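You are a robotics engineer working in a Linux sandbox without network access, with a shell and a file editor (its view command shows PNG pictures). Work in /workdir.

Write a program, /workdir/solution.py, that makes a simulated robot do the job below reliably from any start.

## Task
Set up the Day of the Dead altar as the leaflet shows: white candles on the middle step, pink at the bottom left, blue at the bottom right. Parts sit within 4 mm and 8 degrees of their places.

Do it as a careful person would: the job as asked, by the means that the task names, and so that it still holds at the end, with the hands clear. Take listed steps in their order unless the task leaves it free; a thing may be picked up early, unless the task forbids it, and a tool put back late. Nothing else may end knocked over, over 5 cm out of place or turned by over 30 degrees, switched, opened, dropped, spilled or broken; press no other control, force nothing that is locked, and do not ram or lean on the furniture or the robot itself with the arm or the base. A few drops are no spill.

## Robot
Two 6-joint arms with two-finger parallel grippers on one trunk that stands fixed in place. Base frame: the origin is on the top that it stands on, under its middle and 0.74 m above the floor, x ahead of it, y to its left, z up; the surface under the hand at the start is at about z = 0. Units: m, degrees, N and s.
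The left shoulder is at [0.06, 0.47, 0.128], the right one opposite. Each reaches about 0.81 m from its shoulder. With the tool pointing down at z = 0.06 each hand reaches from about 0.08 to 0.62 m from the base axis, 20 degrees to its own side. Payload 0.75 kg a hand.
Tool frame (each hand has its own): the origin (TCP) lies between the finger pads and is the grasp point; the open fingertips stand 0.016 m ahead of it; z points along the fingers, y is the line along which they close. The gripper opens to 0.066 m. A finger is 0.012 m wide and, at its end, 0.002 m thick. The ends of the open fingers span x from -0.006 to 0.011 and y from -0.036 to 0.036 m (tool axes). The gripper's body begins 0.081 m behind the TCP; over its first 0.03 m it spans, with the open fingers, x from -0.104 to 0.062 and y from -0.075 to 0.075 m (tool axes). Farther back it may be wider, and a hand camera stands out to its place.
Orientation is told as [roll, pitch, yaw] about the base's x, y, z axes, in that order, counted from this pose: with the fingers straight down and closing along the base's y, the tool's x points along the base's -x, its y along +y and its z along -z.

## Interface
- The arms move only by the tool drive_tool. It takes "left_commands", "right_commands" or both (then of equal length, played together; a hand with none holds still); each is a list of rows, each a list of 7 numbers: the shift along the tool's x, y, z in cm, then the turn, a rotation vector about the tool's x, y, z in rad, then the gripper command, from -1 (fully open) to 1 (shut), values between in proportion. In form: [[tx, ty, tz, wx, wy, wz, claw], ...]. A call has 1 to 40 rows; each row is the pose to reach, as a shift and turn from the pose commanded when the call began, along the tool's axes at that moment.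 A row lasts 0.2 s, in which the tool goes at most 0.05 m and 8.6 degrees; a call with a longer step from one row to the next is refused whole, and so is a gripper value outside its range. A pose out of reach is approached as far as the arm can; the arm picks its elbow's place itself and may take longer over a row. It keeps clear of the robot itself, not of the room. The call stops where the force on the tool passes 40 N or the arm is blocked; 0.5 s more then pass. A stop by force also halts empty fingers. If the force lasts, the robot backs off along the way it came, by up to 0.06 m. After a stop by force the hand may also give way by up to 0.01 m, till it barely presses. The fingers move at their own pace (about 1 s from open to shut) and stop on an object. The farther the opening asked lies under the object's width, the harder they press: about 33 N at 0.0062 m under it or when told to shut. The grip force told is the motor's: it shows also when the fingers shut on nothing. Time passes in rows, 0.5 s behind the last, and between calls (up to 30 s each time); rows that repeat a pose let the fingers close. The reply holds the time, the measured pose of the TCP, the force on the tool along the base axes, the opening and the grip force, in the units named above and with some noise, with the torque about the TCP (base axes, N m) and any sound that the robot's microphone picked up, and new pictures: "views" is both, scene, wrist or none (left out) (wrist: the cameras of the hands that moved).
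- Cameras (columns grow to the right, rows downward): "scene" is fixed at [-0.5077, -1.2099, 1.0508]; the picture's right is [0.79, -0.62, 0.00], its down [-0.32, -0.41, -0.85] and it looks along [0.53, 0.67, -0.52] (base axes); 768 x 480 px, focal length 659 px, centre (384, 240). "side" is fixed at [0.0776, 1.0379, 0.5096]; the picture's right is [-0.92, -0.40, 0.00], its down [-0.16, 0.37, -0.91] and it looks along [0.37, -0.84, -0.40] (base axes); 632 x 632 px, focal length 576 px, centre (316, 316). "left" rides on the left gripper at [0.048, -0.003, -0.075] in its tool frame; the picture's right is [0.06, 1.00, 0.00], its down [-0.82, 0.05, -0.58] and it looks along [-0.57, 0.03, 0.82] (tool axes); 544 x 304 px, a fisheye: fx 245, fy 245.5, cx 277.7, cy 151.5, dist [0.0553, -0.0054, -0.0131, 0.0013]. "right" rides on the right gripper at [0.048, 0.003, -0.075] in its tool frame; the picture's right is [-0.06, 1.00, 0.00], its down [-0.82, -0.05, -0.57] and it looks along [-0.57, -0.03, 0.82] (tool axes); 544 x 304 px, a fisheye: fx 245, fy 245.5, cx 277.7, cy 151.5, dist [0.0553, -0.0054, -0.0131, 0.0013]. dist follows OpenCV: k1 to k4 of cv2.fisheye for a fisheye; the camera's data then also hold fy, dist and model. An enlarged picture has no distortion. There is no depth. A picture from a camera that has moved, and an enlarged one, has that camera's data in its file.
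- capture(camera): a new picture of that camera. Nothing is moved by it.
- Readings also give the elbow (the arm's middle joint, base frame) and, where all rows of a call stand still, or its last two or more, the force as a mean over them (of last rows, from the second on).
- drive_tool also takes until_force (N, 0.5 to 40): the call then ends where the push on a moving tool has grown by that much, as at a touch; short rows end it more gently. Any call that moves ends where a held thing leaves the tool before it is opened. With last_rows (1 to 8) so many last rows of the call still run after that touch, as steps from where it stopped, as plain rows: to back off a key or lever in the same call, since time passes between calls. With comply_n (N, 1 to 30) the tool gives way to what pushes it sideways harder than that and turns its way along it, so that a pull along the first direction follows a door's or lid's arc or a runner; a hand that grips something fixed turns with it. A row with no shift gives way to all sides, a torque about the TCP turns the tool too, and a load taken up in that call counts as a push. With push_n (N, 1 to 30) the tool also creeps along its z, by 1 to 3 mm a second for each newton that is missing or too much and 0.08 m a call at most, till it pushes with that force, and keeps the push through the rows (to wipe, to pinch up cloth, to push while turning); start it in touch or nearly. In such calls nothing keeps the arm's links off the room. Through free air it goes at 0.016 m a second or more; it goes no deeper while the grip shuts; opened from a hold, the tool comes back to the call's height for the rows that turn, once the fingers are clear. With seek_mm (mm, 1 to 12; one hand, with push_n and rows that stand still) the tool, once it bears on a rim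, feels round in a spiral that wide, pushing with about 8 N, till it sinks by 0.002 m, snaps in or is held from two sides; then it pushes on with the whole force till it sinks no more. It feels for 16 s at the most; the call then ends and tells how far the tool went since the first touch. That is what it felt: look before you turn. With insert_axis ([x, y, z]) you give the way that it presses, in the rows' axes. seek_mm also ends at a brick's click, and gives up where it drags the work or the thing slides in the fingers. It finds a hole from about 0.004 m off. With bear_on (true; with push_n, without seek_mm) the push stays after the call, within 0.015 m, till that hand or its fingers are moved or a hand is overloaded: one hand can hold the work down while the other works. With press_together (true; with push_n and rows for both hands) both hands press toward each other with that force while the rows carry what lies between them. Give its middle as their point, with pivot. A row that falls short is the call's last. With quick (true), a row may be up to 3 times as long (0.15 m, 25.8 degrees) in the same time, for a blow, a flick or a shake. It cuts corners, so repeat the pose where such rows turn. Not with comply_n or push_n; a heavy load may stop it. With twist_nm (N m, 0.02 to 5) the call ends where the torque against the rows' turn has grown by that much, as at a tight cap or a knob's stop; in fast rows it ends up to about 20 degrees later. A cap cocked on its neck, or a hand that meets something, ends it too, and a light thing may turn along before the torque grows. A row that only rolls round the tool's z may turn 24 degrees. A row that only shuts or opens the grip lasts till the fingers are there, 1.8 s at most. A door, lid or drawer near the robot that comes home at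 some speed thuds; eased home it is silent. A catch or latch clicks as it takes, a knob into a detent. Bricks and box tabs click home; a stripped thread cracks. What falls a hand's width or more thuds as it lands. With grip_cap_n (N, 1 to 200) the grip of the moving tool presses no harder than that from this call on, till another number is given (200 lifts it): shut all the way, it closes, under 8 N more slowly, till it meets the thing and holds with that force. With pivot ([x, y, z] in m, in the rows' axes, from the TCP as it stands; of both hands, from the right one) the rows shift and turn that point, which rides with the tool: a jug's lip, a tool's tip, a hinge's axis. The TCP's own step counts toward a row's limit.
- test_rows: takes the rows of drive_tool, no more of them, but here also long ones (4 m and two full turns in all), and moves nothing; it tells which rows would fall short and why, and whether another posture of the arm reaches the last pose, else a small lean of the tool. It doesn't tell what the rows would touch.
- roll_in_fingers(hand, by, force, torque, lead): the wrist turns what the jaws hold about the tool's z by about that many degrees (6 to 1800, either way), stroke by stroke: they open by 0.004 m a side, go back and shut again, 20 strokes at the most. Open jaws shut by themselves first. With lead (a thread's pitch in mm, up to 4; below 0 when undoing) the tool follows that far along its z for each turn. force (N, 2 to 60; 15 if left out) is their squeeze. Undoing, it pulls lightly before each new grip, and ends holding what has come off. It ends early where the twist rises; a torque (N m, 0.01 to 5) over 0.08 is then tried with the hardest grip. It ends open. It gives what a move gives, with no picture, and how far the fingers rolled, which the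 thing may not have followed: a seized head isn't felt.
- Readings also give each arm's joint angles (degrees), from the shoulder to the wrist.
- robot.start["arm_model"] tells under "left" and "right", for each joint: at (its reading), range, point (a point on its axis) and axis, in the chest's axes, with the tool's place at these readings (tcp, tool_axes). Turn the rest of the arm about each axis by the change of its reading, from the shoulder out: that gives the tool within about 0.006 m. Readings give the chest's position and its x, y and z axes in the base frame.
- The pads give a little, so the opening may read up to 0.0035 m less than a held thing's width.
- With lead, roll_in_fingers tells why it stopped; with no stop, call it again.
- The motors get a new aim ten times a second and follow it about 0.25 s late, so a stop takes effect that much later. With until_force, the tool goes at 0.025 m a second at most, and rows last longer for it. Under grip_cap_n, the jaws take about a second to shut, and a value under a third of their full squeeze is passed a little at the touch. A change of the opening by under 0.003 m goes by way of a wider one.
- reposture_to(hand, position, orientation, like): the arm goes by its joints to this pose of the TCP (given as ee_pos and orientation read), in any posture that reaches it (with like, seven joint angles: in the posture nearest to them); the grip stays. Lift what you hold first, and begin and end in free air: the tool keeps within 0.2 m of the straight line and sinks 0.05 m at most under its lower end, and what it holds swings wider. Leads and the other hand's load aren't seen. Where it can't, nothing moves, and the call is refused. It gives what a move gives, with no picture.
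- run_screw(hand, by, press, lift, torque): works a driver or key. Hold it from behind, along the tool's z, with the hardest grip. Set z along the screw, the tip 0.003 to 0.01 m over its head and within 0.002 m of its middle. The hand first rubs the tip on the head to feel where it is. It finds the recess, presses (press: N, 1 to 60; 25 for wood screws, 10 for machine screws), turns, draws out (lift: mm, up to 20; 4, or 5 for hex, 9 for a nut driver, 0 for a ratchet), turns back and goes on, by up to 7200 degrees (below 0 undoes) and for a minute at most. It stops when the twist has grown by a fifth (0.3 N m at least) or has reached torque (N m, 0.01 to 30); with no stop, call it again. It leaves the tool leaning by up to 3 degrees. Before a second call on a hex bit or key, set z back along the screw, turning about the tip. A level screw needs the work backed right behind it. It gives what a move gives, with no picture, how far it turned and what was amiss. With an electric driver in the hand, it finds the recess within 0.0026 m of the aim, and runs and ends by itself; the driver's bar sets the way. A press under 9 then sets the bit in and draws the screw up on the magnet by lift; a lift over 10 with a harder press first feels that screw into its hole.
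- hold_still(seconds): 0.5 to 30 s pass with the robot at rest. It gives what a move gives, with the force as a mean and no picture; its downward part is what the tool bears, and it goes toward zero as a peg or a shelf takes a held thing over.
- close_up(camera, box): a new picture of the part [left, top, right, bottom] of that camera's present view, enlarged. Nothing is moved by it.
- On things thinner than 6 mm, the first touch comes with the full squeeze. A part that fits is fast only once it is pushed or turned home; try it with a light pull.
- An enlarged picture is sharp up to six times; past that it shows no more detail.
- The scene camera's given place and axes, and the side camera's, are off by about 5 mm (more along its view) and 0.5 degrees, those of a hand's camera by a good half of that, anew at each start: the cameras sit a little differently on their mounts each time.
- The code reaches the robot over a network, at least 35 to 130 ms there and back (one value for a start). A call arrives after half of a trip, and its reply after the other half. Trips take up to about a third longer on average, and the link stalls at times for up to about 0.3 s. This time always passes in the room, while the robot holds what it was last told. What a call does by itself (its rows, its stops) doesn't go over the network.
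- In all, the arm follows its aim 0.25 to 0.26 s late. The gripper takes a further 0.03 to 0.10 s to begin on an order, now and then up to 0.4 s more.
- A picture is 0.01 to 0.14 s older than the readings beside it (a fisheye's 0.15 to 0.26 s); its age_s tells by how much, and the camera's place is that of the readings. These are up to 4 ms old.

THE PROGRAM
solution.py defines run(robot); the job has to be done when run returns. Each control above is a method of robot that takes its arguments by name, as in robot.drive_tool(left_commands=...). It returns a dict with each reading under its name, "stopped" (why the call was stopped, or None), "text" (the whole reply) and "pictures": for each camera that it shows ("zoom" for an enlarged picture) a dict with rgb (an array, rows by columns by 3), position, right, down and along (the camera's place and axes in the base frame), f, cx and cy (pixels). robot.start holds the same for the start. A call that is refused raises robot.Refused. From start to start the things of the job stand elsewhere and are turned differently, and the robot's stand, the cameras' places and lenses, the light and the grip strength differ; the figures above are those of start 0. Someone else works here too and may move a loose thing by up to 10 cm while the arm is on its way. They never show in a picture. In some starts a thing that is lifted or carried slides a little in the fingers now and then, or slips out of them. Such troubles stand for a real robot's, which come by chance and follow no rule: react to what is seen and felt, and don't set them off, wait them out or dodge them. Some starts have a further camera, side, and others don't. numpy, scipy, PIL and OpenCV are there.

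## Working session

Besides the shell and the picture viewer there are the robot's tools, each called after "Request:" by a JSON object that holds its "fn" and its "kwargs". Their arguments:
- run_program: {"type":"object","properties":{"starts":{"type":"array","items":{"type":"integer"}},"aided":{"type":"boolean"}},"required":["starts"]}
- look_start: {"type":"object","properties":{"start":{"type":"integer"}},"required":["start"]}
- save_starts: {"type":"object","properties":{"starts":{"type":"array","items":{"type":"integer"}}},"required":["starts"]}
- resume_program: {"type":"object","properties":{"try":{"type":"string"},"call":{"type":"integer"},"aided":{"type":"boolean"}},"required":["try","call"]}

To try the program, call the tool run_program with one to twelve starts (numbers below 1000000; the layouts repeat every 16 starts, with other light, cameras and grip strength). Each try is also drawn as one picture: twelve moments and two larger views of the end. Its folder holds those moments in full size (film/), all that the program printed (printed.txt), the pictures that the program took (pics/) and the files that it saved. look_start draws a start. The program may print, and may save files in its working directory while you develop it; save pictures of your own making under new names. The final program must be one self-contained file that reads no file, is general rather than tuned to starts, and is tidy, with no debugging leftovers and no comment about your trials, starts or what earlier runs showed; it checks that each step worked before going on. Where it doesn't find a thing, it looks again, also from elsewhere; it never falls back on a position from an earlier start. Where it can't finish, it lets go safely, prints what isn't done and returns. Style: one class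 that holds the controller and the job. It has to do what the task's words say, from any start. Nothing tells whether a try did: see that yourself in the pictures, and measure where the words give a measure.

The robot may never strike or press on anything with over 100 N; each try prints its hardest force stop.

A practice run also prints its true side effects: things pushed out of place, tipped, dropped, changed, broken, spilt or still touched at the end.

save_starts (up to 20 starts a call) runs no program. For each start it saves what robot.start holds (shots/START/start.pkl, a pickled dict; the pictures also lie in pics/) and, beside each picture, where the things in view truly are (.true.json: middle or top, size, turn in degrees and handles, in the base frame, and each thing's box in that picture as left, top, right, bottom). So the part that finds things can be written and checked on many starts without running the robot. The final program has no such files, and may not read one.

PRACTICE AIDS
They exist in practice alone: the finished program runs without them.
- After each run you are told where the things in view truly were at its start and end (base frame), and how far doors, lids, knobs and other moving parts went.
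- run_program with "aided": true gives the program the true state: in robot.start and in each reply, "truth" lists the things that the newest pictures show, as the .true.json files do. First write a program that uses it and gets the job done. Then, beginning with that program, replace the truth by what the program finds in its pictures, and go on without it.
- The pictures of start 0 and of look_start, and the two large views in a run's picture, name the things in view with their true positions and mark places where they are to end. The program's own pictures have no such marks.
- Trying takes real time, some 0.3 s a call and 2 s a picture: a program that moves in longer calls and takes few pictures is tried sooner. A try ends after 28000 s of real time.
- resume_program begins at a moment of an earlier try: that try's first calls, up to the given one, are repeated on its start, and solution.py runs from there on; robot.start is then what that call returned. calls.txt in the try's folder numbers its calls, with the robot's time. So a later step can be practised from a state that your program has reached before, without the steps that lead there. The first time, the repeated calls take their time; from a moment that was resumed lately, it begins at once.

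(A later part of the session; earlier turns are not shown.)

```bash
cd /workdir/dev; wc -l src/*; cat src/p1_geometry.py src/p2_vision.py
```

```text
  316 src/p1_geometry.py
  316 src/p2_vision.py
  277 src/p3_motion.py
  201 src/p4_seeing.py
  138 src/p5_planning.py
  195 src/p6_handling.py
  237 src/p7_job.py
 1680 total
"""Sets up the Day of the Dead altar with two arms. Lengths are in millimetres."""
from contextlib import suppress
from functools import cache
from types import SimpleNamespace as Record

import cv2
import numpy as np
from numpy.linalg import inv, norm
from scipy.optimize import least_squares
from scipy.spatial import ConvexHull, cKDTree
from scipy.spatial.distance import cdist
from scipy.spatial.transform import Rotation

# ------------------------------------------------------------------ poses

DEG = np.pi / 180
DOWN = np.diag([-1., 1, -1, 1])
UP = np.array([0., 0, 1])


def shift(x=0., y=0., z=0.):
    """Translations as 4 x 4 matrices."""
    offset = np.stack(np.broadcast_arrays(x, y, z), -1)
    pose = np.tile(np.eye(4), offset.shape[:-1] + (1, 1))
    pose[..., :3, 3] = offset
    return pose


def turn(axis, angle):
    """Rotations about the axis "x", "y" or "z" as 4 x 4 matrices."""
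    i, j = {"x": (1, 2), "y": (2, 0), "z": (0, 1)}[axis]
    pose = np.tile(np.eye(4), np.shape(angle) + (1, 1))
    pose[..., i, i] = pose[..., j, j] = np.cos(angle)
    pose[..., j, i] = np.sin(angle)
    pose[..., i, j] = -pose[..., j, i]
    return pose


def twist(step):
    """Poses from shifts and rotation vectors."""
    pose = shift(*step.T[:3])
    pose[..., :3, :3] = Rotation.from_rotvec(step[..., 3:]).as_matrix()
    return pose


def untwist(pose):
    """Shifts and rotation vectors from poses."""
    return np.hstack([pose[..., :3, 3], Rotation.from_matrix(pose[..., :3, :3]).as_rotvec()])


def apply(pose, points):
    """Points carried by a pose, or by each of many poses."""
    offset = pose[..., None, :3, 3] if np.ndim(points) > 1 else pose[..., :3, 3]
    return points @ np.swapaxes(pose[..., :3, :3], -1, -2) + offset


def unit(vectors):
    return vectors / (norm(vectors, axis=-1, keepdims=True) + 1e-12)


def dot(a, b):
    return np.einsum("...i,...i", a, b)


def combos(*axes):
    """Every combination of the given values, as one flat array per axis."""
    return [values.ravel() for values in np.meshgrid(*axes, indexing="ij")]


def around(count):
    return np.arange(count) * 2 * np.pi / count


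def eased(count):
    """Steps from nothing to one that begin and end gently."""
    speeds = np.minimum(np.arange(1, count + 1), np.arange(count, 0, -1)).clip(max=4)
    return speeds.cumsum() / speeds.sum()


# ------------------------------------------------------------------ shapes

def solid(points, colour, hollow=False):
    """A convex piece with its face planes, samples of its edges and points on its skin."""
    points = np.asarray(points, float)
    hull = ConvexHull(points)
    normals, corners = hull.equations[:, :3], points[hull.simplices]
    centre = (points.min(0) + points.max(0)) / 2
    radius = norm(points - centre, axis=1).max()
    face, slot = np.nonzero((hull.neighbors > np.arange(len(normals))[:, None])
                            & (dot(normals[:, None], normals[hull.neighbors]) < .99999))
    start, end = corners[face, (slot + 1) % 3], corners[face, (slot + 2) % 3]
    counts = np.ceil(norm(end - start, axis=1) / np.clip(radius / 25, 2.5, 8)).astype(int)
    edges = np.stack([start, (end - start) / counts[:, None], normals[face],
                      normals[hull.neighbors[face, slot]]], 1).repeat(counts, 0)
    edges[:, 0] += edges[:, 1] * np.concatenate([np.arange(n) + .5 for n in counts])[:, None]
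    area = norm(np.cross(corners[:, 1] - corners[:, 0], corners[:, 2] - corners[:, 0]), axis=1) / 2
    area *= ~(hollow & (normals[:, 2] > .999))
    random = np.random.default_rng(0)
    drawn = random.choice(len(area), int(area.sum() / np.clip(radius / 8, 5, 25)), p=area / area.sum())
    skin = np.einsum("ij,ijk->ik", random.dirichlet([1, 1, 1], len(drawn)), corners[drawn])
    return Record(planes=np.unique(hull.equations.round(5), axis=0), corners=points[hull.vertices],
                  edges=edges, skin=skin, centre=centre, radius=radius, colour=colour, volume=hull.volume)


def shape(*pieces, marks=(), rough=.25):
    """A rigid shape made of convex pieces; the real surface strays from them by about rough."""
    corners = np.vstack([piece.corners for piece in pieces])
    centre = (corners.min(0) + corners.max(0)) / 2
    return Record(pieces=pieces, corners=corners, rough=rough,
                  centre=centre, radius=norm(corners - centre, axis=1).max(),
                  centres=np.array([piece.centre for piece in pieces]),
                  radii=np.array([piece.radius for piece in pieces]),
                  edges=np.vstack([piece.edges for piece in (*pieces, *marks)]),
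                  colours=np.concatenate([[piece.colour] * len(piece.edges) for piece in (*pieces, *marks)]),
                  skin=np.vstack([piece.skin for piece in pieces]))


def mark(corners, colour):
    """The rim of a hollow in a level face, as edges that show from anywhere above it."""
    steps = (np.roll(corners, -1, 0) - corners).repeat(2, 0) / 2
    points = corners.repeat(2, 0) + steps * np.resize([.6, 1.4], len(steps))[:, None]
    outward = np.cross(unit(steps), UP) / 4
    return Record(edges=np.stack([points, steps, outward + UP, outward - UP], 1), colour=colour)


def box(xs, ys, zs):
    return np.stack(combos(xs, ys, zs), 1)


def lathe(*profile, sides=36):
    """The corners of a body turned about z from (radius, height) pairs."""
    grow = 1 + (np.pi / sides) ** 2 / 4
    return apply(turn("z", around(sides)), np.array([(r * grow, 0, z) for r, z in profile])).reshape(-1, 3)


def ball(centre, radius):
    slopes = np.linspace(-75, 75, 6) * DEG
    return lathe(*zip(radius * np.cos(slopes), radius * np.sin(slopes)), sides=12) + centre


def hoop(radius, half_width, half_height, angles):
    """The corners of each stretch of a tube that is bent about z."""
    section = np.c_[radius + half_width * np.cos(around(12)), np.zeros(12), half_height * np.sin(around(12))]
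    sections = apply(turn("z", angles), section)
    return [np.vstack(pair) for pair in zip(sections, sections[1:])]


def beads(start, end, count):
    """A row of spheres, each as x, y, z and radius."""
    return np.linspace(start, end, count)


TABLE, WHITE, BEIGE, BLACK, CLAY, STRAW, WOOD, ORANGE, GREEN, OLIVE, PINK, BLUE, PURPLE, WAX, HOLE = range(15)

STEPS = ((0, 100, 30), (100, 190, 62), (190, 275, 94))  # front, back and height of each step
SEATS = {  # the hollows in the altar: x, y and z of the one on the left or in the middle, and its radius
    "arch": (260, 120, 94, 5.6), "vase": (222, 70, 94, 20.3), "middle": (145, 95, 62, 22.5),
    "ring": (145, 0, 62, 33.5), "bottom": (50, 135, 30, 22.5), "plate": (50, 0, 30, 28.4)}
SLOT = np.array([230, 0, 94])
RIMS = [mark(lathe((radius, z), sides=int(radius / 3) + 8) + (x, side, 0), HOLE if name == "arch" else BEIGE)
        for name, (x, y, z, radius) in SEATS.items() for side in {y, -y}]
RIMS.append(mark(SLOT + np.array([(1, 1, 0), (-1, 1, 0), (-1, -1, 0), (1, -1, 0)]) * (6.3, 8.3, 0), HOLE))
BOW = shift(z=96) @ turn("z", 90 * DEG) @ turn("x", 90 * DEG)
SHEET = turn("y", 30 * DEG)
SHAPES = {
    "altar": shape(*[solid(box((front, back), (-170, 170), (0, top)), WHITE) for front, back, top in STEPS], marks=RIMS),
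    "block": shape(solid(box((-60, 60), (-100, 100), (0, 34)), WOOD)),
    "rack": shape(solid(box((-25, 25), (-135, 135), (0, 41)), WOOD)),
    "leaflet": shape(solid(apply(SHEET, box((0, 3), (-210, 210), (8, 304))), WHITE)),
    "arch": shape(*[solid(lathe((5.5, 0), (5.5, 96), sides=16) + (0, y, 0), STRAW) for y in (-120, 120)],
                  *[solid(apply(BOW, stretch), STRAW) for stretch in hoop(120, 5.5, 5.5, np.linspace(0, np.pi, 13))],
                  *[solid(ball(0, 13) * (.7, 1, 1) + apply(BOW @ turn("z", angle * DEG), [120, 0, 0]),
                          ORANGE if angle % 2 else PURPLE)
                    for angle in (15, 30, 45, 60, 120, 135, 150, 165)]),
    "cross": shape(solid(box((-6, 6), (-8, 8), (0, 155)), GREEN), solid(box((-6, 6), (-40, 40), (111, 127)), GREEN)),
    "vase": shape(solid(lathe((18, 0), (20.4, 9), (22.2, 24.5), (19, 38), (12, 47)), CLAY),
                  solid(lathe((12, 47), (15, 58)), CLAY)),
    "marigold": shape(solid(lathe((3, 0), (4.5, 2), (4.5, 73), sides=16), GREEN),
                      solid(lathe((4.5, 73), (8, 81), sides=16), GREEN),
                      solid(lathe((11, 81), (20, 88), (20, 98), (14, 104), (7, 108), sides=16), ORANGE)),
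    "ring": shape(*[solid(stretch + (0, 0, 8.3), STRAW)
                    for stretch in hoop(26.5, 5.4, 7.2, np.linspace(0, 2 * np.pi, 21))], rough=.7),
    "bowl": shape(solid(lathe((12, 0), (16, 2), (32.5, 16), (37.6, 30), (39, 42)), STRAW, hollow=True)),
    "candlestick": shape(solid(lathe((21, 0), (21, 4), (9, 12)), BLACK), solid(lathe((9, 12), (9, 18)), BLACK),
                         solid(lathe((9, 18), (14.3, 22), (15.2, 44.4)), BLACK)),
    **{name: shape(solid(lathe((8.9, 0), (8.9, 85), (3, 92), sides=24), colour))
       for name, colour in (("white candle", WAX), ("pink candle", PINK), ("blue candle", BLUE))},
    "plate": shape(solid(lathe((27, 0), (27, 5)), CLAY), solid(lathe((29, 5), (44, 22)), CLAY, hollow=True)),
    "tamal": shape(solid(np.vstack([ball(centre, 6) for centre in box((-11, 11), (-19, 19), (6, 18))]), OLIVE), rough=.5),
}
ROUND = ("vase", "marigold", "ring", "bowl", "candlestick", "white candle", "pink candle", "blue candle", "plate")
SLENDER = ("arch", "cross", "marigold")  # these do not stand on the table by themselves
HOLES = {"arch": ("rack", [(0, 0)]), "cross": ("block", [(40, 0)]),
         "candle": ("block", [(-35, y) for y in (-75, -25, 25, 75)])}

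LEAFLET = (  # each step's part, the earlier step that it rests on, its place there, and how deep it goes in
    ("arch", None, (260, 0, 58), 36), ("cross", None, (230, 0, 58), 36),
    ("vase", None, (222, 70, 91), 3), ("vase", None, (222, -70, 91), 3),
    ("marigold", 2, (0, 0, 12), 46), ("marigold", 3, (0, 0, 12), 46),
    ("ring", None, (145, 0, 59), 3), ("bowl", 6, (0, 0, 8), 5),
    ("candlestick", None, (145, 95, 59), 3), ("candlestick", None, (145, -95, 59), 3),
    ("candlestick", None, (50, 135, 27), 3), ("candlestick", None, (50, -135, 27), 3),
    ("white candle", 8, (0, 0, 22), 22), ("white candle", 9, (0, 0, 22), 22),
    ("pink candle", 10, (0, 0, 22), 22), ("blue candle", 11, (0, 0, 22), 22),
    ("plate", None, (50, 0, 27), 3), ("tamal", 16, (0, 0, 10), 3))
STOCK = {"rack": 1, "arch": 1, "block": 1, "leaflet": 1, "cross": 1, "pink candle": 1, "blue candle": 1, "white candle": 2,
         "plate": 1, "bowl": 1, "vase": 2, "ring": 1, "marigold": 2, "tamal": 1, "candlestick": 4}
GRASPS = {  # the point between the pads, the jaws' yaw and slants there, the width, the depth of the bite, a handicap
    "arch": [((0, 0, 216), 90, range(-75, 76, 15), 11, 13, 0), ((0, 0, 216), 0, [90], 11, 4, 25)],
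    "cross": [((0, 0, z), 90, [0], 12, 11, handicap) for z, handicap in ((142, 0), (119, 0), (85, 1))]
    + [((0, 0, z), 0, [0], 16, 10, 1) for z in (143, 85)],
    "vase": [((0, 0, 25), 0, [0], 44, 8, 0), ((0, 0, 50), 0, [0], 29, 8, 2), ((0, 0, 29), 0, [90], 58, 4, 25)],
    "marigold": [((0, 0, z), 0, [0], 9, 8, (66 - z) / 5) for z in (66, 58, 50, 42)]
    + [((0, 0, 93), 0, [0], 39, 6, 25), ((0, 14, 93), 0, [90], 22, 4, 25)],
    "ring": [((0, 26.5, 9), 0, (-30, -15, 0, 15, 30), 12, 5, 0)],
    "bowl": [((0, 37, 36), 0, [-7], 6, 7, 0)],
    "candlestick": [((0, 0, 33), 0, [0], 30, 8, 0), ((0, 0, 2), 0, [0], 42, 6, 20), ((0, 0, 22), 0, [90], 44, 4, 25)],
    "candle": [((0, 0, z), 0, [0], 18, 9, 0) for z in (72, 58, 44)],
    "plate": [((0, 38.5, 17.5), 0, (-49, -40), 4, 6, 0), ((0, 0, 1), 0, [0], 54, 4, 20)],
    "tamal": [((0, 0, z), yaw, slants, width, 6, handicap + 3 * (z - 14))
              for yaw, width, handicap in ((90, 34, 0), (0, 50, 3), (30, 56, 12), (-30, 56, 12), (60, 46, 12), (-60, 46, 12))
              for z, slants in ((14, [0]), (16, (-15, -10, 10, 15)))]}


def family(kind):
    return kind.split()[-1]


def symmetries(kind):
    return turn("z", around(24 if kind in ROUND else 2))


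@cache
def rests(kind):
    """The poses in which a kind of thing can rest over the origin, the usual one first."""
    form = SHAPES[kind]
    poses = turn("y", around(360)) @ shift(*-form.centre)
    heights = -apply(poses, form.corners)[..., 2].min(1)
    dips = np.flatnonzero(np.all([heights <= np.roll(heights, step) for step in range(-12, 13)], 0))
    first, last = (1, 170) if family(kind) in SLENDER else (0, 170) if kind in ("ring", "tamal") else (0, 180)
    dips = dips[(dips >= first) & (dips <= last)]
    return shift(z=heights[dips]) @ poses[dips]


# ------------------------------------------------------------------ the arms

UPPER_ARM, FOREARM, HAND = np.hypot(300, 60), 300, 199.7
BEND = np.arctan2(60, 300)
JOINT_LOW = np.array([-120, -75, 22, -150, 14, -163]) * DEG
JOINT_HIGH = np.array([120, 68, 165, 150, 121, 163]) * DEG
RESERVE = 2 * DEG  # how far a joint may go past these limits, which hold for planning
FRICTION = np.array([.12, .75, .38, .14, .17, .14]) * DEG  # by how much each joint trails its command
OPEN = 66
PADS = np.array([2.7, 0, 8])  # where the fingers hold a thing, in the tool's frame

FINGER_BEADS = np.vstack([beads((3, 1.5, 14.5, 1.5), (2, 4, 4, 3.5), 4), beads((2, 5.5, -1, 4), (0, 15, -35, 9), 5),
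                          beads((-1, 1.5, 14.5, 1.5), (-16, 12, -48, 8), 8),
                          beads((7, 1.5, 14.5, 1.5), (22, 12, -48, 8), 8), [(0, 15, -62, 17)]])
LINK_BEADS = (  # spheres that fill the upper arm, the forearm and the hand
    [beads((0, 0, 130, 42), (0, 0, 290, 42), 4)],
    [beads((0, 0, 0, 50), (0, 0, 200, 36), 6), beads((0, 0, 235, 38), (0, 0, 300, 42), 3)],
    [beads((0, -60, -90, 19), (0, 60, -90, 19), 8), beads((-22, -25, -88, 17), (-22, 25, -88, 17), 3),
     beads((22, -25, -88, 17), (22, 25, -88, 17), 3), beads((35, 0, -95, 18), (52, 0, -83, 15), 2),
     beads((-92, 0, -115, 29), (-12, 0, -115, 29), 5), beads((0, 0, -145, 38), (0, 0, -190, 42), 2)])
LINKS = [shape(*[solid(np.vstack([ball(bead[:3], bead[3]) for bead in row[[0, -1]]]), BLACK) for row in rows])
         for rows in LINK_BEADS]
FINGER = np.vstack([box((-2, 8), (0, 2), [16]), box((-7, 12), (1.3, 9), [0]), box((-18, 19), (4, 23), [-30]),
                    box((-24, 30), (5, 26), [-48]), box((-18, 20), (7, 26), [-73])])
FINGERS = {side: shape(solid(FINGER * (1, side, 1), BLACK)) for side in (1, -1)}
PEDESTAL = shape(solid(lathe((105, -128), (105, -112), sides=12), BLACK),
                 solid(lathe((75, -112), (72, -45), (55, 30), sides=12), BLACK),
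                 solid(box((-200, -60), (-50, 50), (-128, -50)), BLACK))
KEEP_OUT = (0, 0, -75, 119)  # a sphere under the shoulder that the robot does not let its hand enter
HUB = 40  # how near the wrist may come to the waist's axis, where the tool's pose no longer decides the posture
< truncated lines 284-374 >
...@ view.pose[:3, :3].T


def floor_spots(view, directions):
    """Where a view's rays meet the plane of the table top."""
    return view.pose[:3, 3] + directions * view.pose[2, 3] / np.maximum(-directions[:, 2:], .01)


def framed(view, pixels, border=0):
    return ((pixels >= border) & (pixels <= np.subtract(view.rgb.shape[1::-1], border + 1))).all(-1)


def sample(image, pixels):
    return cv2.remap(image, np.clip(pixels, -9, 9999).astype("f4"), None, cv2.INTER_LINEAR,
                     borderMode=cv2.BORDER_REPLICATE)


def lattice(view, step):
    height, width = view.rgb.shape[:2]
    return np.stack(np.meshgrid(np.arange(0, width, step), np.arange(0, height, step)), -1) + (step - 1) / 2


def log_colour(rgb):
    return np.log(rgb + np.float32(10))


def share(view, rgb, colour):
    """The chance that pixel values of a view show a colour."""
    level = np.clip((log_colour(rgb) - view.white - LEVELS[0]) / (LEVELS[1] - LEVELS[0]) + .5, 0, len(LEVELS) - 1)
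    return SHARES[colour, level.astype(int) @ len(LEVELS) ** np.array([2, 1, 0])]


def cast(things, eye, directions):
    """Distance along each ray to the first thing that it meets, and that thing's colour."""
    depth, colour = np.full(len(directions), np.inf), np.full(len(directions), TABLE)
    for item in things:
        origin, local = apply(inv(item.pose), eye), directions @ item.pose[:3, :3]
        offsets = item.shape.centres - origin
        close = dot(offsets, offsets) - np.maximum(local @ offsets.T, 0) ** 2 < item.shape.radii ** 2
        for index in np.flatnonzero(close.any(0)):
            piece, rows = item.shape.pieces[index], np.flatnonzero(close[:, index])
            rate = local[rows] @ piece.planes[:, :3].T + 1e-12
            reach = -(piece.planes[:, :3] @ origin + piece.planes[:, 3]) / rate
            enter = np.where(rate < 0, reach, -np.inf).max(1)
            hit = (enter > 0) & (enter < np.minimum(np.where(rate > 0, reach, np.inf).min(1), depth[rows]))
            depth[rows[hit]], colour[rows[hit]] = enter[hit], piece.colour
    return depth, colour


def ground(things, places):
    """The height of the highest of things over places on the table."""
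    eye = UP * 1e6
    directions = unit(np.insert(places.reshape(-1, 2), 2, 0, 1) - eye)
    return np.maximum(eye[2] + cast(things, eye, directions)[0] * directions[:, 2], 0).reshape(places.shape[:-1])


def depth_map(view, things):
    """A coarse map of the distances to things, with zeros where the robot shows."""
    pixels = lattice(view, 8)
    directions, maps = rays(view, pixels.reshape(-1, 2)), []
    for key, group in [("robot", view.robot)] + [(item.pose.tobytes(), [item]) for item in things]:
        if key not in view.depths:
            depth = np.minimum(cast(group, view.pose[:3, 3], directions)[0], 9999).reshape(pixels.shape[:2]).astype("f4")
            view.depths[key] = cv2.erode(depth * (depth > 9000), None) if key == "robot" else depth
        maps.append(view.depths[key])
    return np.min(maps, 0)


def contour(view, item, others, limit):
    """A thing's contour where others neither hide it nor match its colour: points, directions along and out, colours."""
    eye, edges = apply(inv(item.pose), view.pose[:3, 3]), item.shape.edges
    sight = eye - edges[:, 0]
    chosen = np.flatnonzero(dot(edges[:, 2], sight) * dot(edges[:, 3], sight) < 0)
    chosen = chosen[::len(chosen) // limit + 1]
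    edges, colours, sight = edges[chosen], item.shape.colours[chosen], sight[chosen]
    outward, distance = unit(np.cross(edges[:, 1], sight)), norm(sight, axis=1)
    gap = np.maximum(2.5 * distance / view.focal, 1)
    outward *= (np.sign(dot(outward, edges[:, 2] + edges[:, 3])) * gap)[:, None]
    inner, outer = [unit(side * outward - sight) @ item.pose[:3, :3].T for side in (-1, 1)]
    depth, beside = cast([item, *others, *view.robot], view.pose[:3, 3], outer)
    free = (beside != colours) & (depth > distance - 3 * gap)
    free[free] = cast([*others, *view.robot], view.pose[:3, 3], inner[free])[0] > distance[free] - .5
    return edges[free, 0], unit(edges[free, 1]), unit(outward[free]), colours[free]


def outline(view, item, others):
    """The part of a thing's contour that a view shows: its own points, pixels, outward normals and colours."""
    points, along, outward, colours = contour(view, item, others, 700)
    pixels, depth = project(view, apply(item.pose, np.stack([points, points + along / 9, points + outward])))
    normals = unit((pixels[1] - pixels[0])[:, ::-1] * (1, -1))
    normals *= np.sign(dot(normals, pixels[2] - pixels[0]))[:, None]
    shown = framed(view, pixels[0], 4) & (depth[0] > 15)
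    return points[shown], pixels[0, shown], normals[shown], colours[shown]


def search(views, item, poses, blur, others=()):
    """The one of many poses near a thing's own at which its contour best follows the views' blurred colours."""
    scores = np.zeros(len(poses))
    for view in views:
        points, _, outward, colours = contour(view, item, others, 160)
        width = blur * view.focal / norm(middle(item) - view.pose[:3, 3])
        for colour in set(colours):
            image = cv2.GaussianBlur(share(view, view.rgb, colour), (0, 0), width * .7)
            inner, outer = [project(view, apply(poses, (points + side * blur * unit(outward))[colours == colour]))[0]
                            for side in (-1, 1)]
            scores += ((sample(image, inner) - sample(image, outer)) * framed(view, outer)).sum(1)
    return poses[scores.argmax()]


def scatter(item, reach, step, yaws):
    """Poses of a thing shifted over the table and turned about its middle."""
    x, y, yaw = combos(*[np.arange(-reach, reach + 1, step)] * 2, np.array(yaws) * DEG)
    pivot = shift(*middle(item))
    return shift(x, y) @ pivot @ turn("z", yaw) @ inv(pivot) @ item.pose


def jiggle(item, spread, pivot):
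    """Random poses of a thing, by about spread (shifts and degrees in pivot's frame) from its own."""
    steps = np.random.default_rng(0).normal(size=(1500, 6)) * spread * np.repeat([1, DEG], 3)
    return pivot @ twist(steps * np.linspace(0, 1.3, len(steps))[:, None]) @ inv(pivot) @ item.pose


def match(view, item, others, reach):
    """Seeks the picture's edges within reach of a thing's outline. Each one found is a plane through the camera."""
    points, pixels, normals, colours = outline(view, item, others)
    if len(points) < 8:
        return None
    grain = np.median(project(view, apply(item.pose, points))[1]) / view.focal
    stride = max(.5, reach / grain / 40)
    steps = np.arange(-8 - int(max(reach / grain, 2) / stride), 1) * stride
    steps = np.r_[steps, -steps[-2::-1]]
    spots, aside = pixels[:, None] + normals[:, None] * steps[:, None], normals[:, None, ::-1] * (1, -1)
    rgb = np.mean([sample(view.rgb, spots + aside * side) for side in (-1, 0, 1)], 0)
    own = share(view, rgb, colours[:, None])
    own = (own[:, :-3] + own[:, 3:]) / 2
    slope = norm(rgb[:, 8:-4] + rgb[:, 7:-5] - rgb[:, 5:-7] - rgb[:, 4:-8], axis=2)
    before, peak, after = slope[:, :-2], slope[:, 1:-1], slope[:, 2:]
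    score = ((peak >= before) & (peak > after)) * peak / (peak + 25) * (own[:, :-11] - .8 * own[:, 11:])
    rows, best = np.arange(len(points)), (score * np.exp(-(steps[7:-7] / steps[-1]) ** 2)).argmax(1)
    before, peak, after = before[rows, best], peak[rows, best], after[rows, best]
    offset = steps[7:-7][best] + stride / 2 * (before - after) / np.minimum(before - 2 * peak + after, -1e-6)
    found = score[rows, best] > .1
    edge, aside = (pixels + normals * offset[:, None])[found], aside[found, 0]
    planes = unit(np.cross(rays(view, edge + aside), rays(view, edge)))
    return Record(points=points[found], planes=planes, levels=planes @ view.pose[:3, 3], sought=len(points),
                  noise=np.hypot(.4 * grain, np.where(np.isin(colours[found], (ORANGE, PURPLE)), 1.1, item.shape.rough)),
                  weight=np.full(found.sum(), 1 / (3 + len(points) / 60)))


def fit(views, item, others, spread, reaches=(6, 3, 1.5), pivot=None):
    """Moves a thing onto its outline in the views, by about spread (shifts and degrees in pivot's frame) at the most.

    Returns the share of the outline that the pictures bear out, and the covariance of the move.
    """
    stiffness = np.diag((np.multiply(spread, (1, 1, 1, DEG, DEG, DEG))) ** -2)
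    pivot = shift(*item.pose[:3, 3]) if pivot is None else pivot
    start, step = inv(pivot) @ item.pose, np.zeros(6)
    for reach in reaches:
        matches = [found for found in (match(view, item, others, reach) for view in views) if found]
        if sum(found.sought for found in matches) < 20:
            return np.nan, inv(stiffness)
        points, planes, levels, noise, weight = [np.concatenate([getattr(found, name) for found in matches])
                                                 for name in ("points", "planes", "levels", "noise", "weight")]
        planes, levels = planes @ pivot[:3, :3], levels - planes @ pivot[:3, 3]
        for scale in np.linspace(reach / 2, reach / 5, 5):
            placed = apply(twist(step) @ start, points)
            error = dot(placed, planes) - levels
            rates = np.c_[planes, np.cross(placed - step[:3], planes)]
            weighted = rates.T * weight / noise ** 2 / (1 + error ** 2 / (scale ** 2 + noise ** 2)) ** 2
            information = weighted @ rates + stiffness * (1 + scale ** 2)
            step -= np.linalg.solve(information, weighted @ error + stiffness @ step * (1 + scale ** 2))
        item.pose = pivot @ twist(step) @ start
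    return (np.abs(error) < .5 + 2 * noise).sum() / sum(found.sought for found in matches), inv(information)


def locate(views, item, others, spread, pivot, far=True):
    """Fits a thing where it is supposed to be, and in doubt also from farther off. Returns how well it fits."""
    start, tried = item.pose, []
    for stretch in (1, 2.5, 4, 8)[:4 if far else 2]:
        item.pose = start
        for size in (stretch, stretch / 3) if stretch > 3 else ():
            item.pose = search(views, item, jiggle(item, np.multiply(spread, size), pivot), 1 + size / 3, others)
        quality = fit(views, item, others, np.multiply(spread, min(stretch, 2.5)), (8, 3, 1.5, 1)[stretch != 2.5:], pivot)[0]
        tried.append((np.nan_to_num(quality) - .04 * np.log2(stretch), quality, item.pose))
        if not tried[-1][0] < .8 or np.isnan(tried[0][1]):
            break
    _, quality, item.pose = max(tried, key=lambda entry: entry[0])
    item.info = np.array([entry[1] for entry in tried])  #D
    return quality


def presence(views, item, others):
    """The share of a thing's body at which the views show its colour; not a number if it is out of sight."""
    points, hits = apply(item.pose, item.shape.skin[::len(item.shape.skin) // 150 + 1]), []
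    for view in views:
        (pixels, ahead), eye = project(view, points), view.pose[:3, 3]
        depth, colours = cast([item], eye, unit(points - eye))
        shown = framed(view, pixels, 9) & (ahead > 15) & (depth < cast([*others, *view.robot], eye, unit(points - eye))[0])
        hits += list(share(view, sample(view.rgb, pixels[None])[0], colours)[shown] > .35)
    return np.mean(hits) if len(hits) > len(points) / 2 else np.nan


def credit(views, item, others, quality):
    """How far the views bear a thing out: the quality of its fit, less something if its colour is lacking."""
    return quality - 1.5 * np.fmax(.5 - presence(views, item, others), 0)


def upend(item):
    """A thing's pose when it is turned end for end."""
    return item.pose @ shift(*item.shape.centre) @ DOWN @ shift(*-item.shape.centre)


def check_ends(views, item, others):
    """Gathers evidence on which end of a fallen candle is its tip, and turns it round if the evidence says so."""
    near = abs(item.shape.edges[:, 0, 2] - item.shape.centre[2]) > 35
    ends = Record(**{**vars(item.shape), "edges": item.shape.edges[near], "colours": item.shape.colours[near]})
    for sign, pose in ((1, item.pose), (-1, upend(item))):
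        item.surety += sign * max(np.nan_to_num(fit(views, thing(item.kind, start, ends), others, (.5, .5, 3, .3, .3, .3),
                                                    (3, 1.5, 1), start)[0]) for start in pose @ shift(z=[-4, -2, 0, 2]))
    if item.surety < 0:
        item.pose, item.surety = upend(item), -item.surety


def votes(views, things, points, colour):
    """How much the views that can see a grid of points show a colour there."""
    tally, total = np.zeros(points.shape[:2], "f4"), .1
    for view in views:
        pixels, ahead = project(view, points)
        offsets = points - view.pose[:3, 3]
        distance = np.sqrt(dot(offsets, offsets))
        nearest = cv2.remap(depth_map(view, things), np.float32((pixels - 3.5) / 8), None, cv2.INTER_NEAREST)
        seen = (ahead > 15) & (nearest > distance - 3)
        weight = seen * np.minimum(view.focal / distance, 1)
        tally[seen] += weight[seen] * share(view, sample(view.rgb, pixels)[seen], colour)
        total += weight
    return np.float32(tally / total)


def sweep(views, form, rest, things, places, heights, yaws):
    """How well a shape that rests on a grid of places explains the views' colours, and at which yaw."""
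    step = places[0, 1, 0] - places[0, 0, 0]
    corners = apply(rest, form.corners)
    half = int((norm(corners[:, :2], axis=1).max() + 15) / step)
    cells = np.stack(np.meshgrid(*[np.arange(-half, half + 1) * step] * 2), -1)
    cuts = {}
    for level in corners[:, 2].max() * np.array([.1, .8] if rest[2, 2] > .99 else [.3, .6]):
        local = apply(inv(rest), np.dstack([cells, np.full(cells.shape[:2], level)]))
        for piece in form.pieces:
            inside = (local @ piece.planes[:, :3].T + piece.planes[:, 3]).max(2) < step / 2 - 1.5
            if inside.any():
                cuts[level, piece.colour] = cuts.get((level, piece.colour), False) | inside
    away = cv2.distanceTransform(np.uint8(~np.any(list(cuts.values()), 0)), cv2.DIST_L2, 3) * step
    band = (away > 4) & (away < 10 + step)
    scores, total = np.zeros((len(yaws),) + heights.shape, "f4"), 0
    for (level, colour), inside in cuts.items():
        tally, weight = votes(views, things, np.dstack([places, heights + level]), colour), np.sqrt(inside.sum())
        kernel, total = weight * (inside / inside.sum() - band / band.sum()), total + weight
        for score, yaw in zip(scores, yaws):
            turned = cv2.warpAffine(kernel, cv2.getRotationMatrix2D((half, half), -yaw / DEG, 1), kernel.shape)
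            score += cv2.filter2D(tally, -1, turned, borderType=cv2.BORDER_REPLICATE)
    return scores.max(0) / total, yaws[scores.argmax(0)]


def area(low, high, step):
    """A grid of places on the table."""
    return np.stack(np.meshgrid(np.arange(low[0], high[0], step), np.arange(low[1], high[1], step)), -1).astype(float)
```

```bash
cd /workdir/dev; sed -n 283,316p src/p1_geometry.py; sed -n 1,60p src/p2_vision.py
```

```text
def frames(joints):
    """Poses of the upper arm, the forearm and the tool, seen from the shoulder."""
    waist, shoulder, elbow, roll, wrist, spin = np.moveaxis(joints, -1, 0)
    upper = turn("z", waist) @ turn("y", shoulder)
    fore = upper @ shift(60, 0, 300) @ turn("y", elbow)
    return upper, fore, fore @ shift(z=FOREARM) @ turn("z", roll) @ turn("y", wrist) @ turn("z", spin) @ shift(z=HAND)


def forward(joints):
    return frames(joints)[2]


def inverse(tool):
    """Joint angles for tool poses seen from the shoulder; beyond reach the elbow comes out just past its limit."""
    x, y, z = np.moveaxis(tool[..., :3, 3] - HAND * tool[..., :3, 2], -1, 0)
    bend = np.arccos(np.clip((x * x + y * y + z * z - UPPER_ARM ** 2 - FOREARM ** 2) / (2 * UPPER_ARM * FOREARM), -1, 1))
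    bend = np.maximum(bend, JOINT_LOW[2] - RESERVE - BEND)
    lean = np.arctan2(np.hypot(x, y), z) - np.arctan2(FOREARM * np.sin(bend), UPPER_ARM + FOREARM * np.cos(bend))
    waist = np.arctan2(y, x)
    wrist = turn("y", -lean - bend) @ turn("z", -waist) @ tool
    return np.stack([waist, lean - BEND, bend + BEND, np.arctan2(wrist[..., 1, 2], wrist[..., 0, 2]),
                     np.arccos(np.clip(wrist[..., 2, 2], -1, 1)), np.arctan2(wrist[..., 2, 1], -wrist[..., 2, 0])], -1)


def sag(joints):
    """How far the arm's weight pulls each joint beyond its command."""
    upper, fore = np.sin(joints[..., 1] + BEND), np.sin(joints[..., 1] + joints[..., 2])
    angles = np.zeros_like(joints)
    angles[..., 1], angles[..., 2] = .7 * upper + .55 * fore, .6 * fore
    return angles * DEG


# ------------------------------------------------------------------ pictures

GAZE = 13 * DEG  # angle between the fingers and the middle of a hand camera's free view
WIDE, NEAR = (.18, 0, .84, .5), (.28, 0, .74, .5)  # parts of a hand camera's picture
TONES = np.array([[1 / 3, 1, 0], [1 / 3, -1, 1], [1 / 3, 0, -1]])  # log colour to lightness, redness and yellowness
PALETTE = (  # colour, its mean tones beside the altar's white, and their spreads
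    (TABLE, -.68, -.41, -.02, .14, .06, .04), (TABLE, -1.15, -.36, 0, .35, .07, .05),
    (WHITE, -.03, 0, 0, .15, .04, .04), (WAX, -.45, .03, .06, .25, .04, .05), (BEIGE, -.25, .03, .12, .15, .04, .03),
    (HOLE, -1.6, -.14, 0, .25, .1, .05), (HOLE, -1.5, 0, 0, .45, .07, .05), (BLACK, -.6, -.03, -.12, .3, .05, .06),
    (WOOD, -.45, .12, .22, .15, .04, .04), (WOOD, -.76, .12, .25, .27, .04, .04),
    (STRAW, -.55, .11, .4, .25, .06, .06), (STRAW, -.98, .2, .46, .3, .06, .08), (CLAY, -1.05, .53, .29, .3, .08, .09),
    (ORANGE, -.76, .34, 1.05, .3, .12, .2), (ORANGE, -1.4, .54, .83, .35, .1, .17),
    (GREEN, -1.1, -.56, .42, .25, .11, .08), (OLIVE, -.98, -.11, .36, .3, .07, .09),
    (PINK, -.7, .74, -.36, .22, .12, .08), (BLUE, -.83, -.45, -.42, .22, .12, .08), (PURPLE, -.82, .31, -.66, .3, .1, .12))
LEVELS = np.arange(-3.2, .4, .045)


def colour_table():
    """For every quantised log colour, the chance that it shows each colour of the palette."""
    tones = (box(LEVELS, LEVELS, LEVELS) @ TONES).astype("f4")
    table = np.zeros((HOLE + 1, len(tones)), "f4")
    for colour, *numbers in PALETTE:
        error = (tones - np.float32(numbers[:3])) / np.float32(numbers[3:])
        table[colour] += (1 + dot(error, error) / 8) ** -5.5 / np.prod(numbers[3:])
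    table /= table.sum(0) + 1
    white, grey = table[WHITE].copy(), table[WAX] + table[BLACK]  # shaded white, wax and a shine on black all look grey
    table[WHITE], table[WAX], table[BLACK] = white + grey, grey + white / 2, table[HOLE] + .6 * grey
    return table


SHARES = colour_table()


def thing(kind, pose, form=None):
    return Record(kind=kind, pose=pose, shape=form or SHAPES[kind], surety=np.inf)


def middle(item):
    return apply(item.pose, item.shape.centre)


def project(view, points):
    """Pixel places and depths of points."""
    local = apply(inv(view.pose), points)
    return local[..., :2] / np.maximum(local[..., 2:], 1) * view.focal + view.centre, local[..., 2]


def rays(view, pixels):
    return unit(np.c_[(pixels - view.centre) / view.focal, np.ones(len(pixels))]) @ view.pose[:3, :3].T


def floor_spots(view, directions):
    """Where a view's rays meet the plane of the table top."""
    return view.pose[:3, 3] + directions * view.pose[2, 3] / np.maximum(-directions[:, 2:], .01)


def framed(view, pixels, border=0):
    return ((pixels >= border) & (pixels <= np.subtract(view.rgb.shape[1::-1], border + 1))).all(-1)
```

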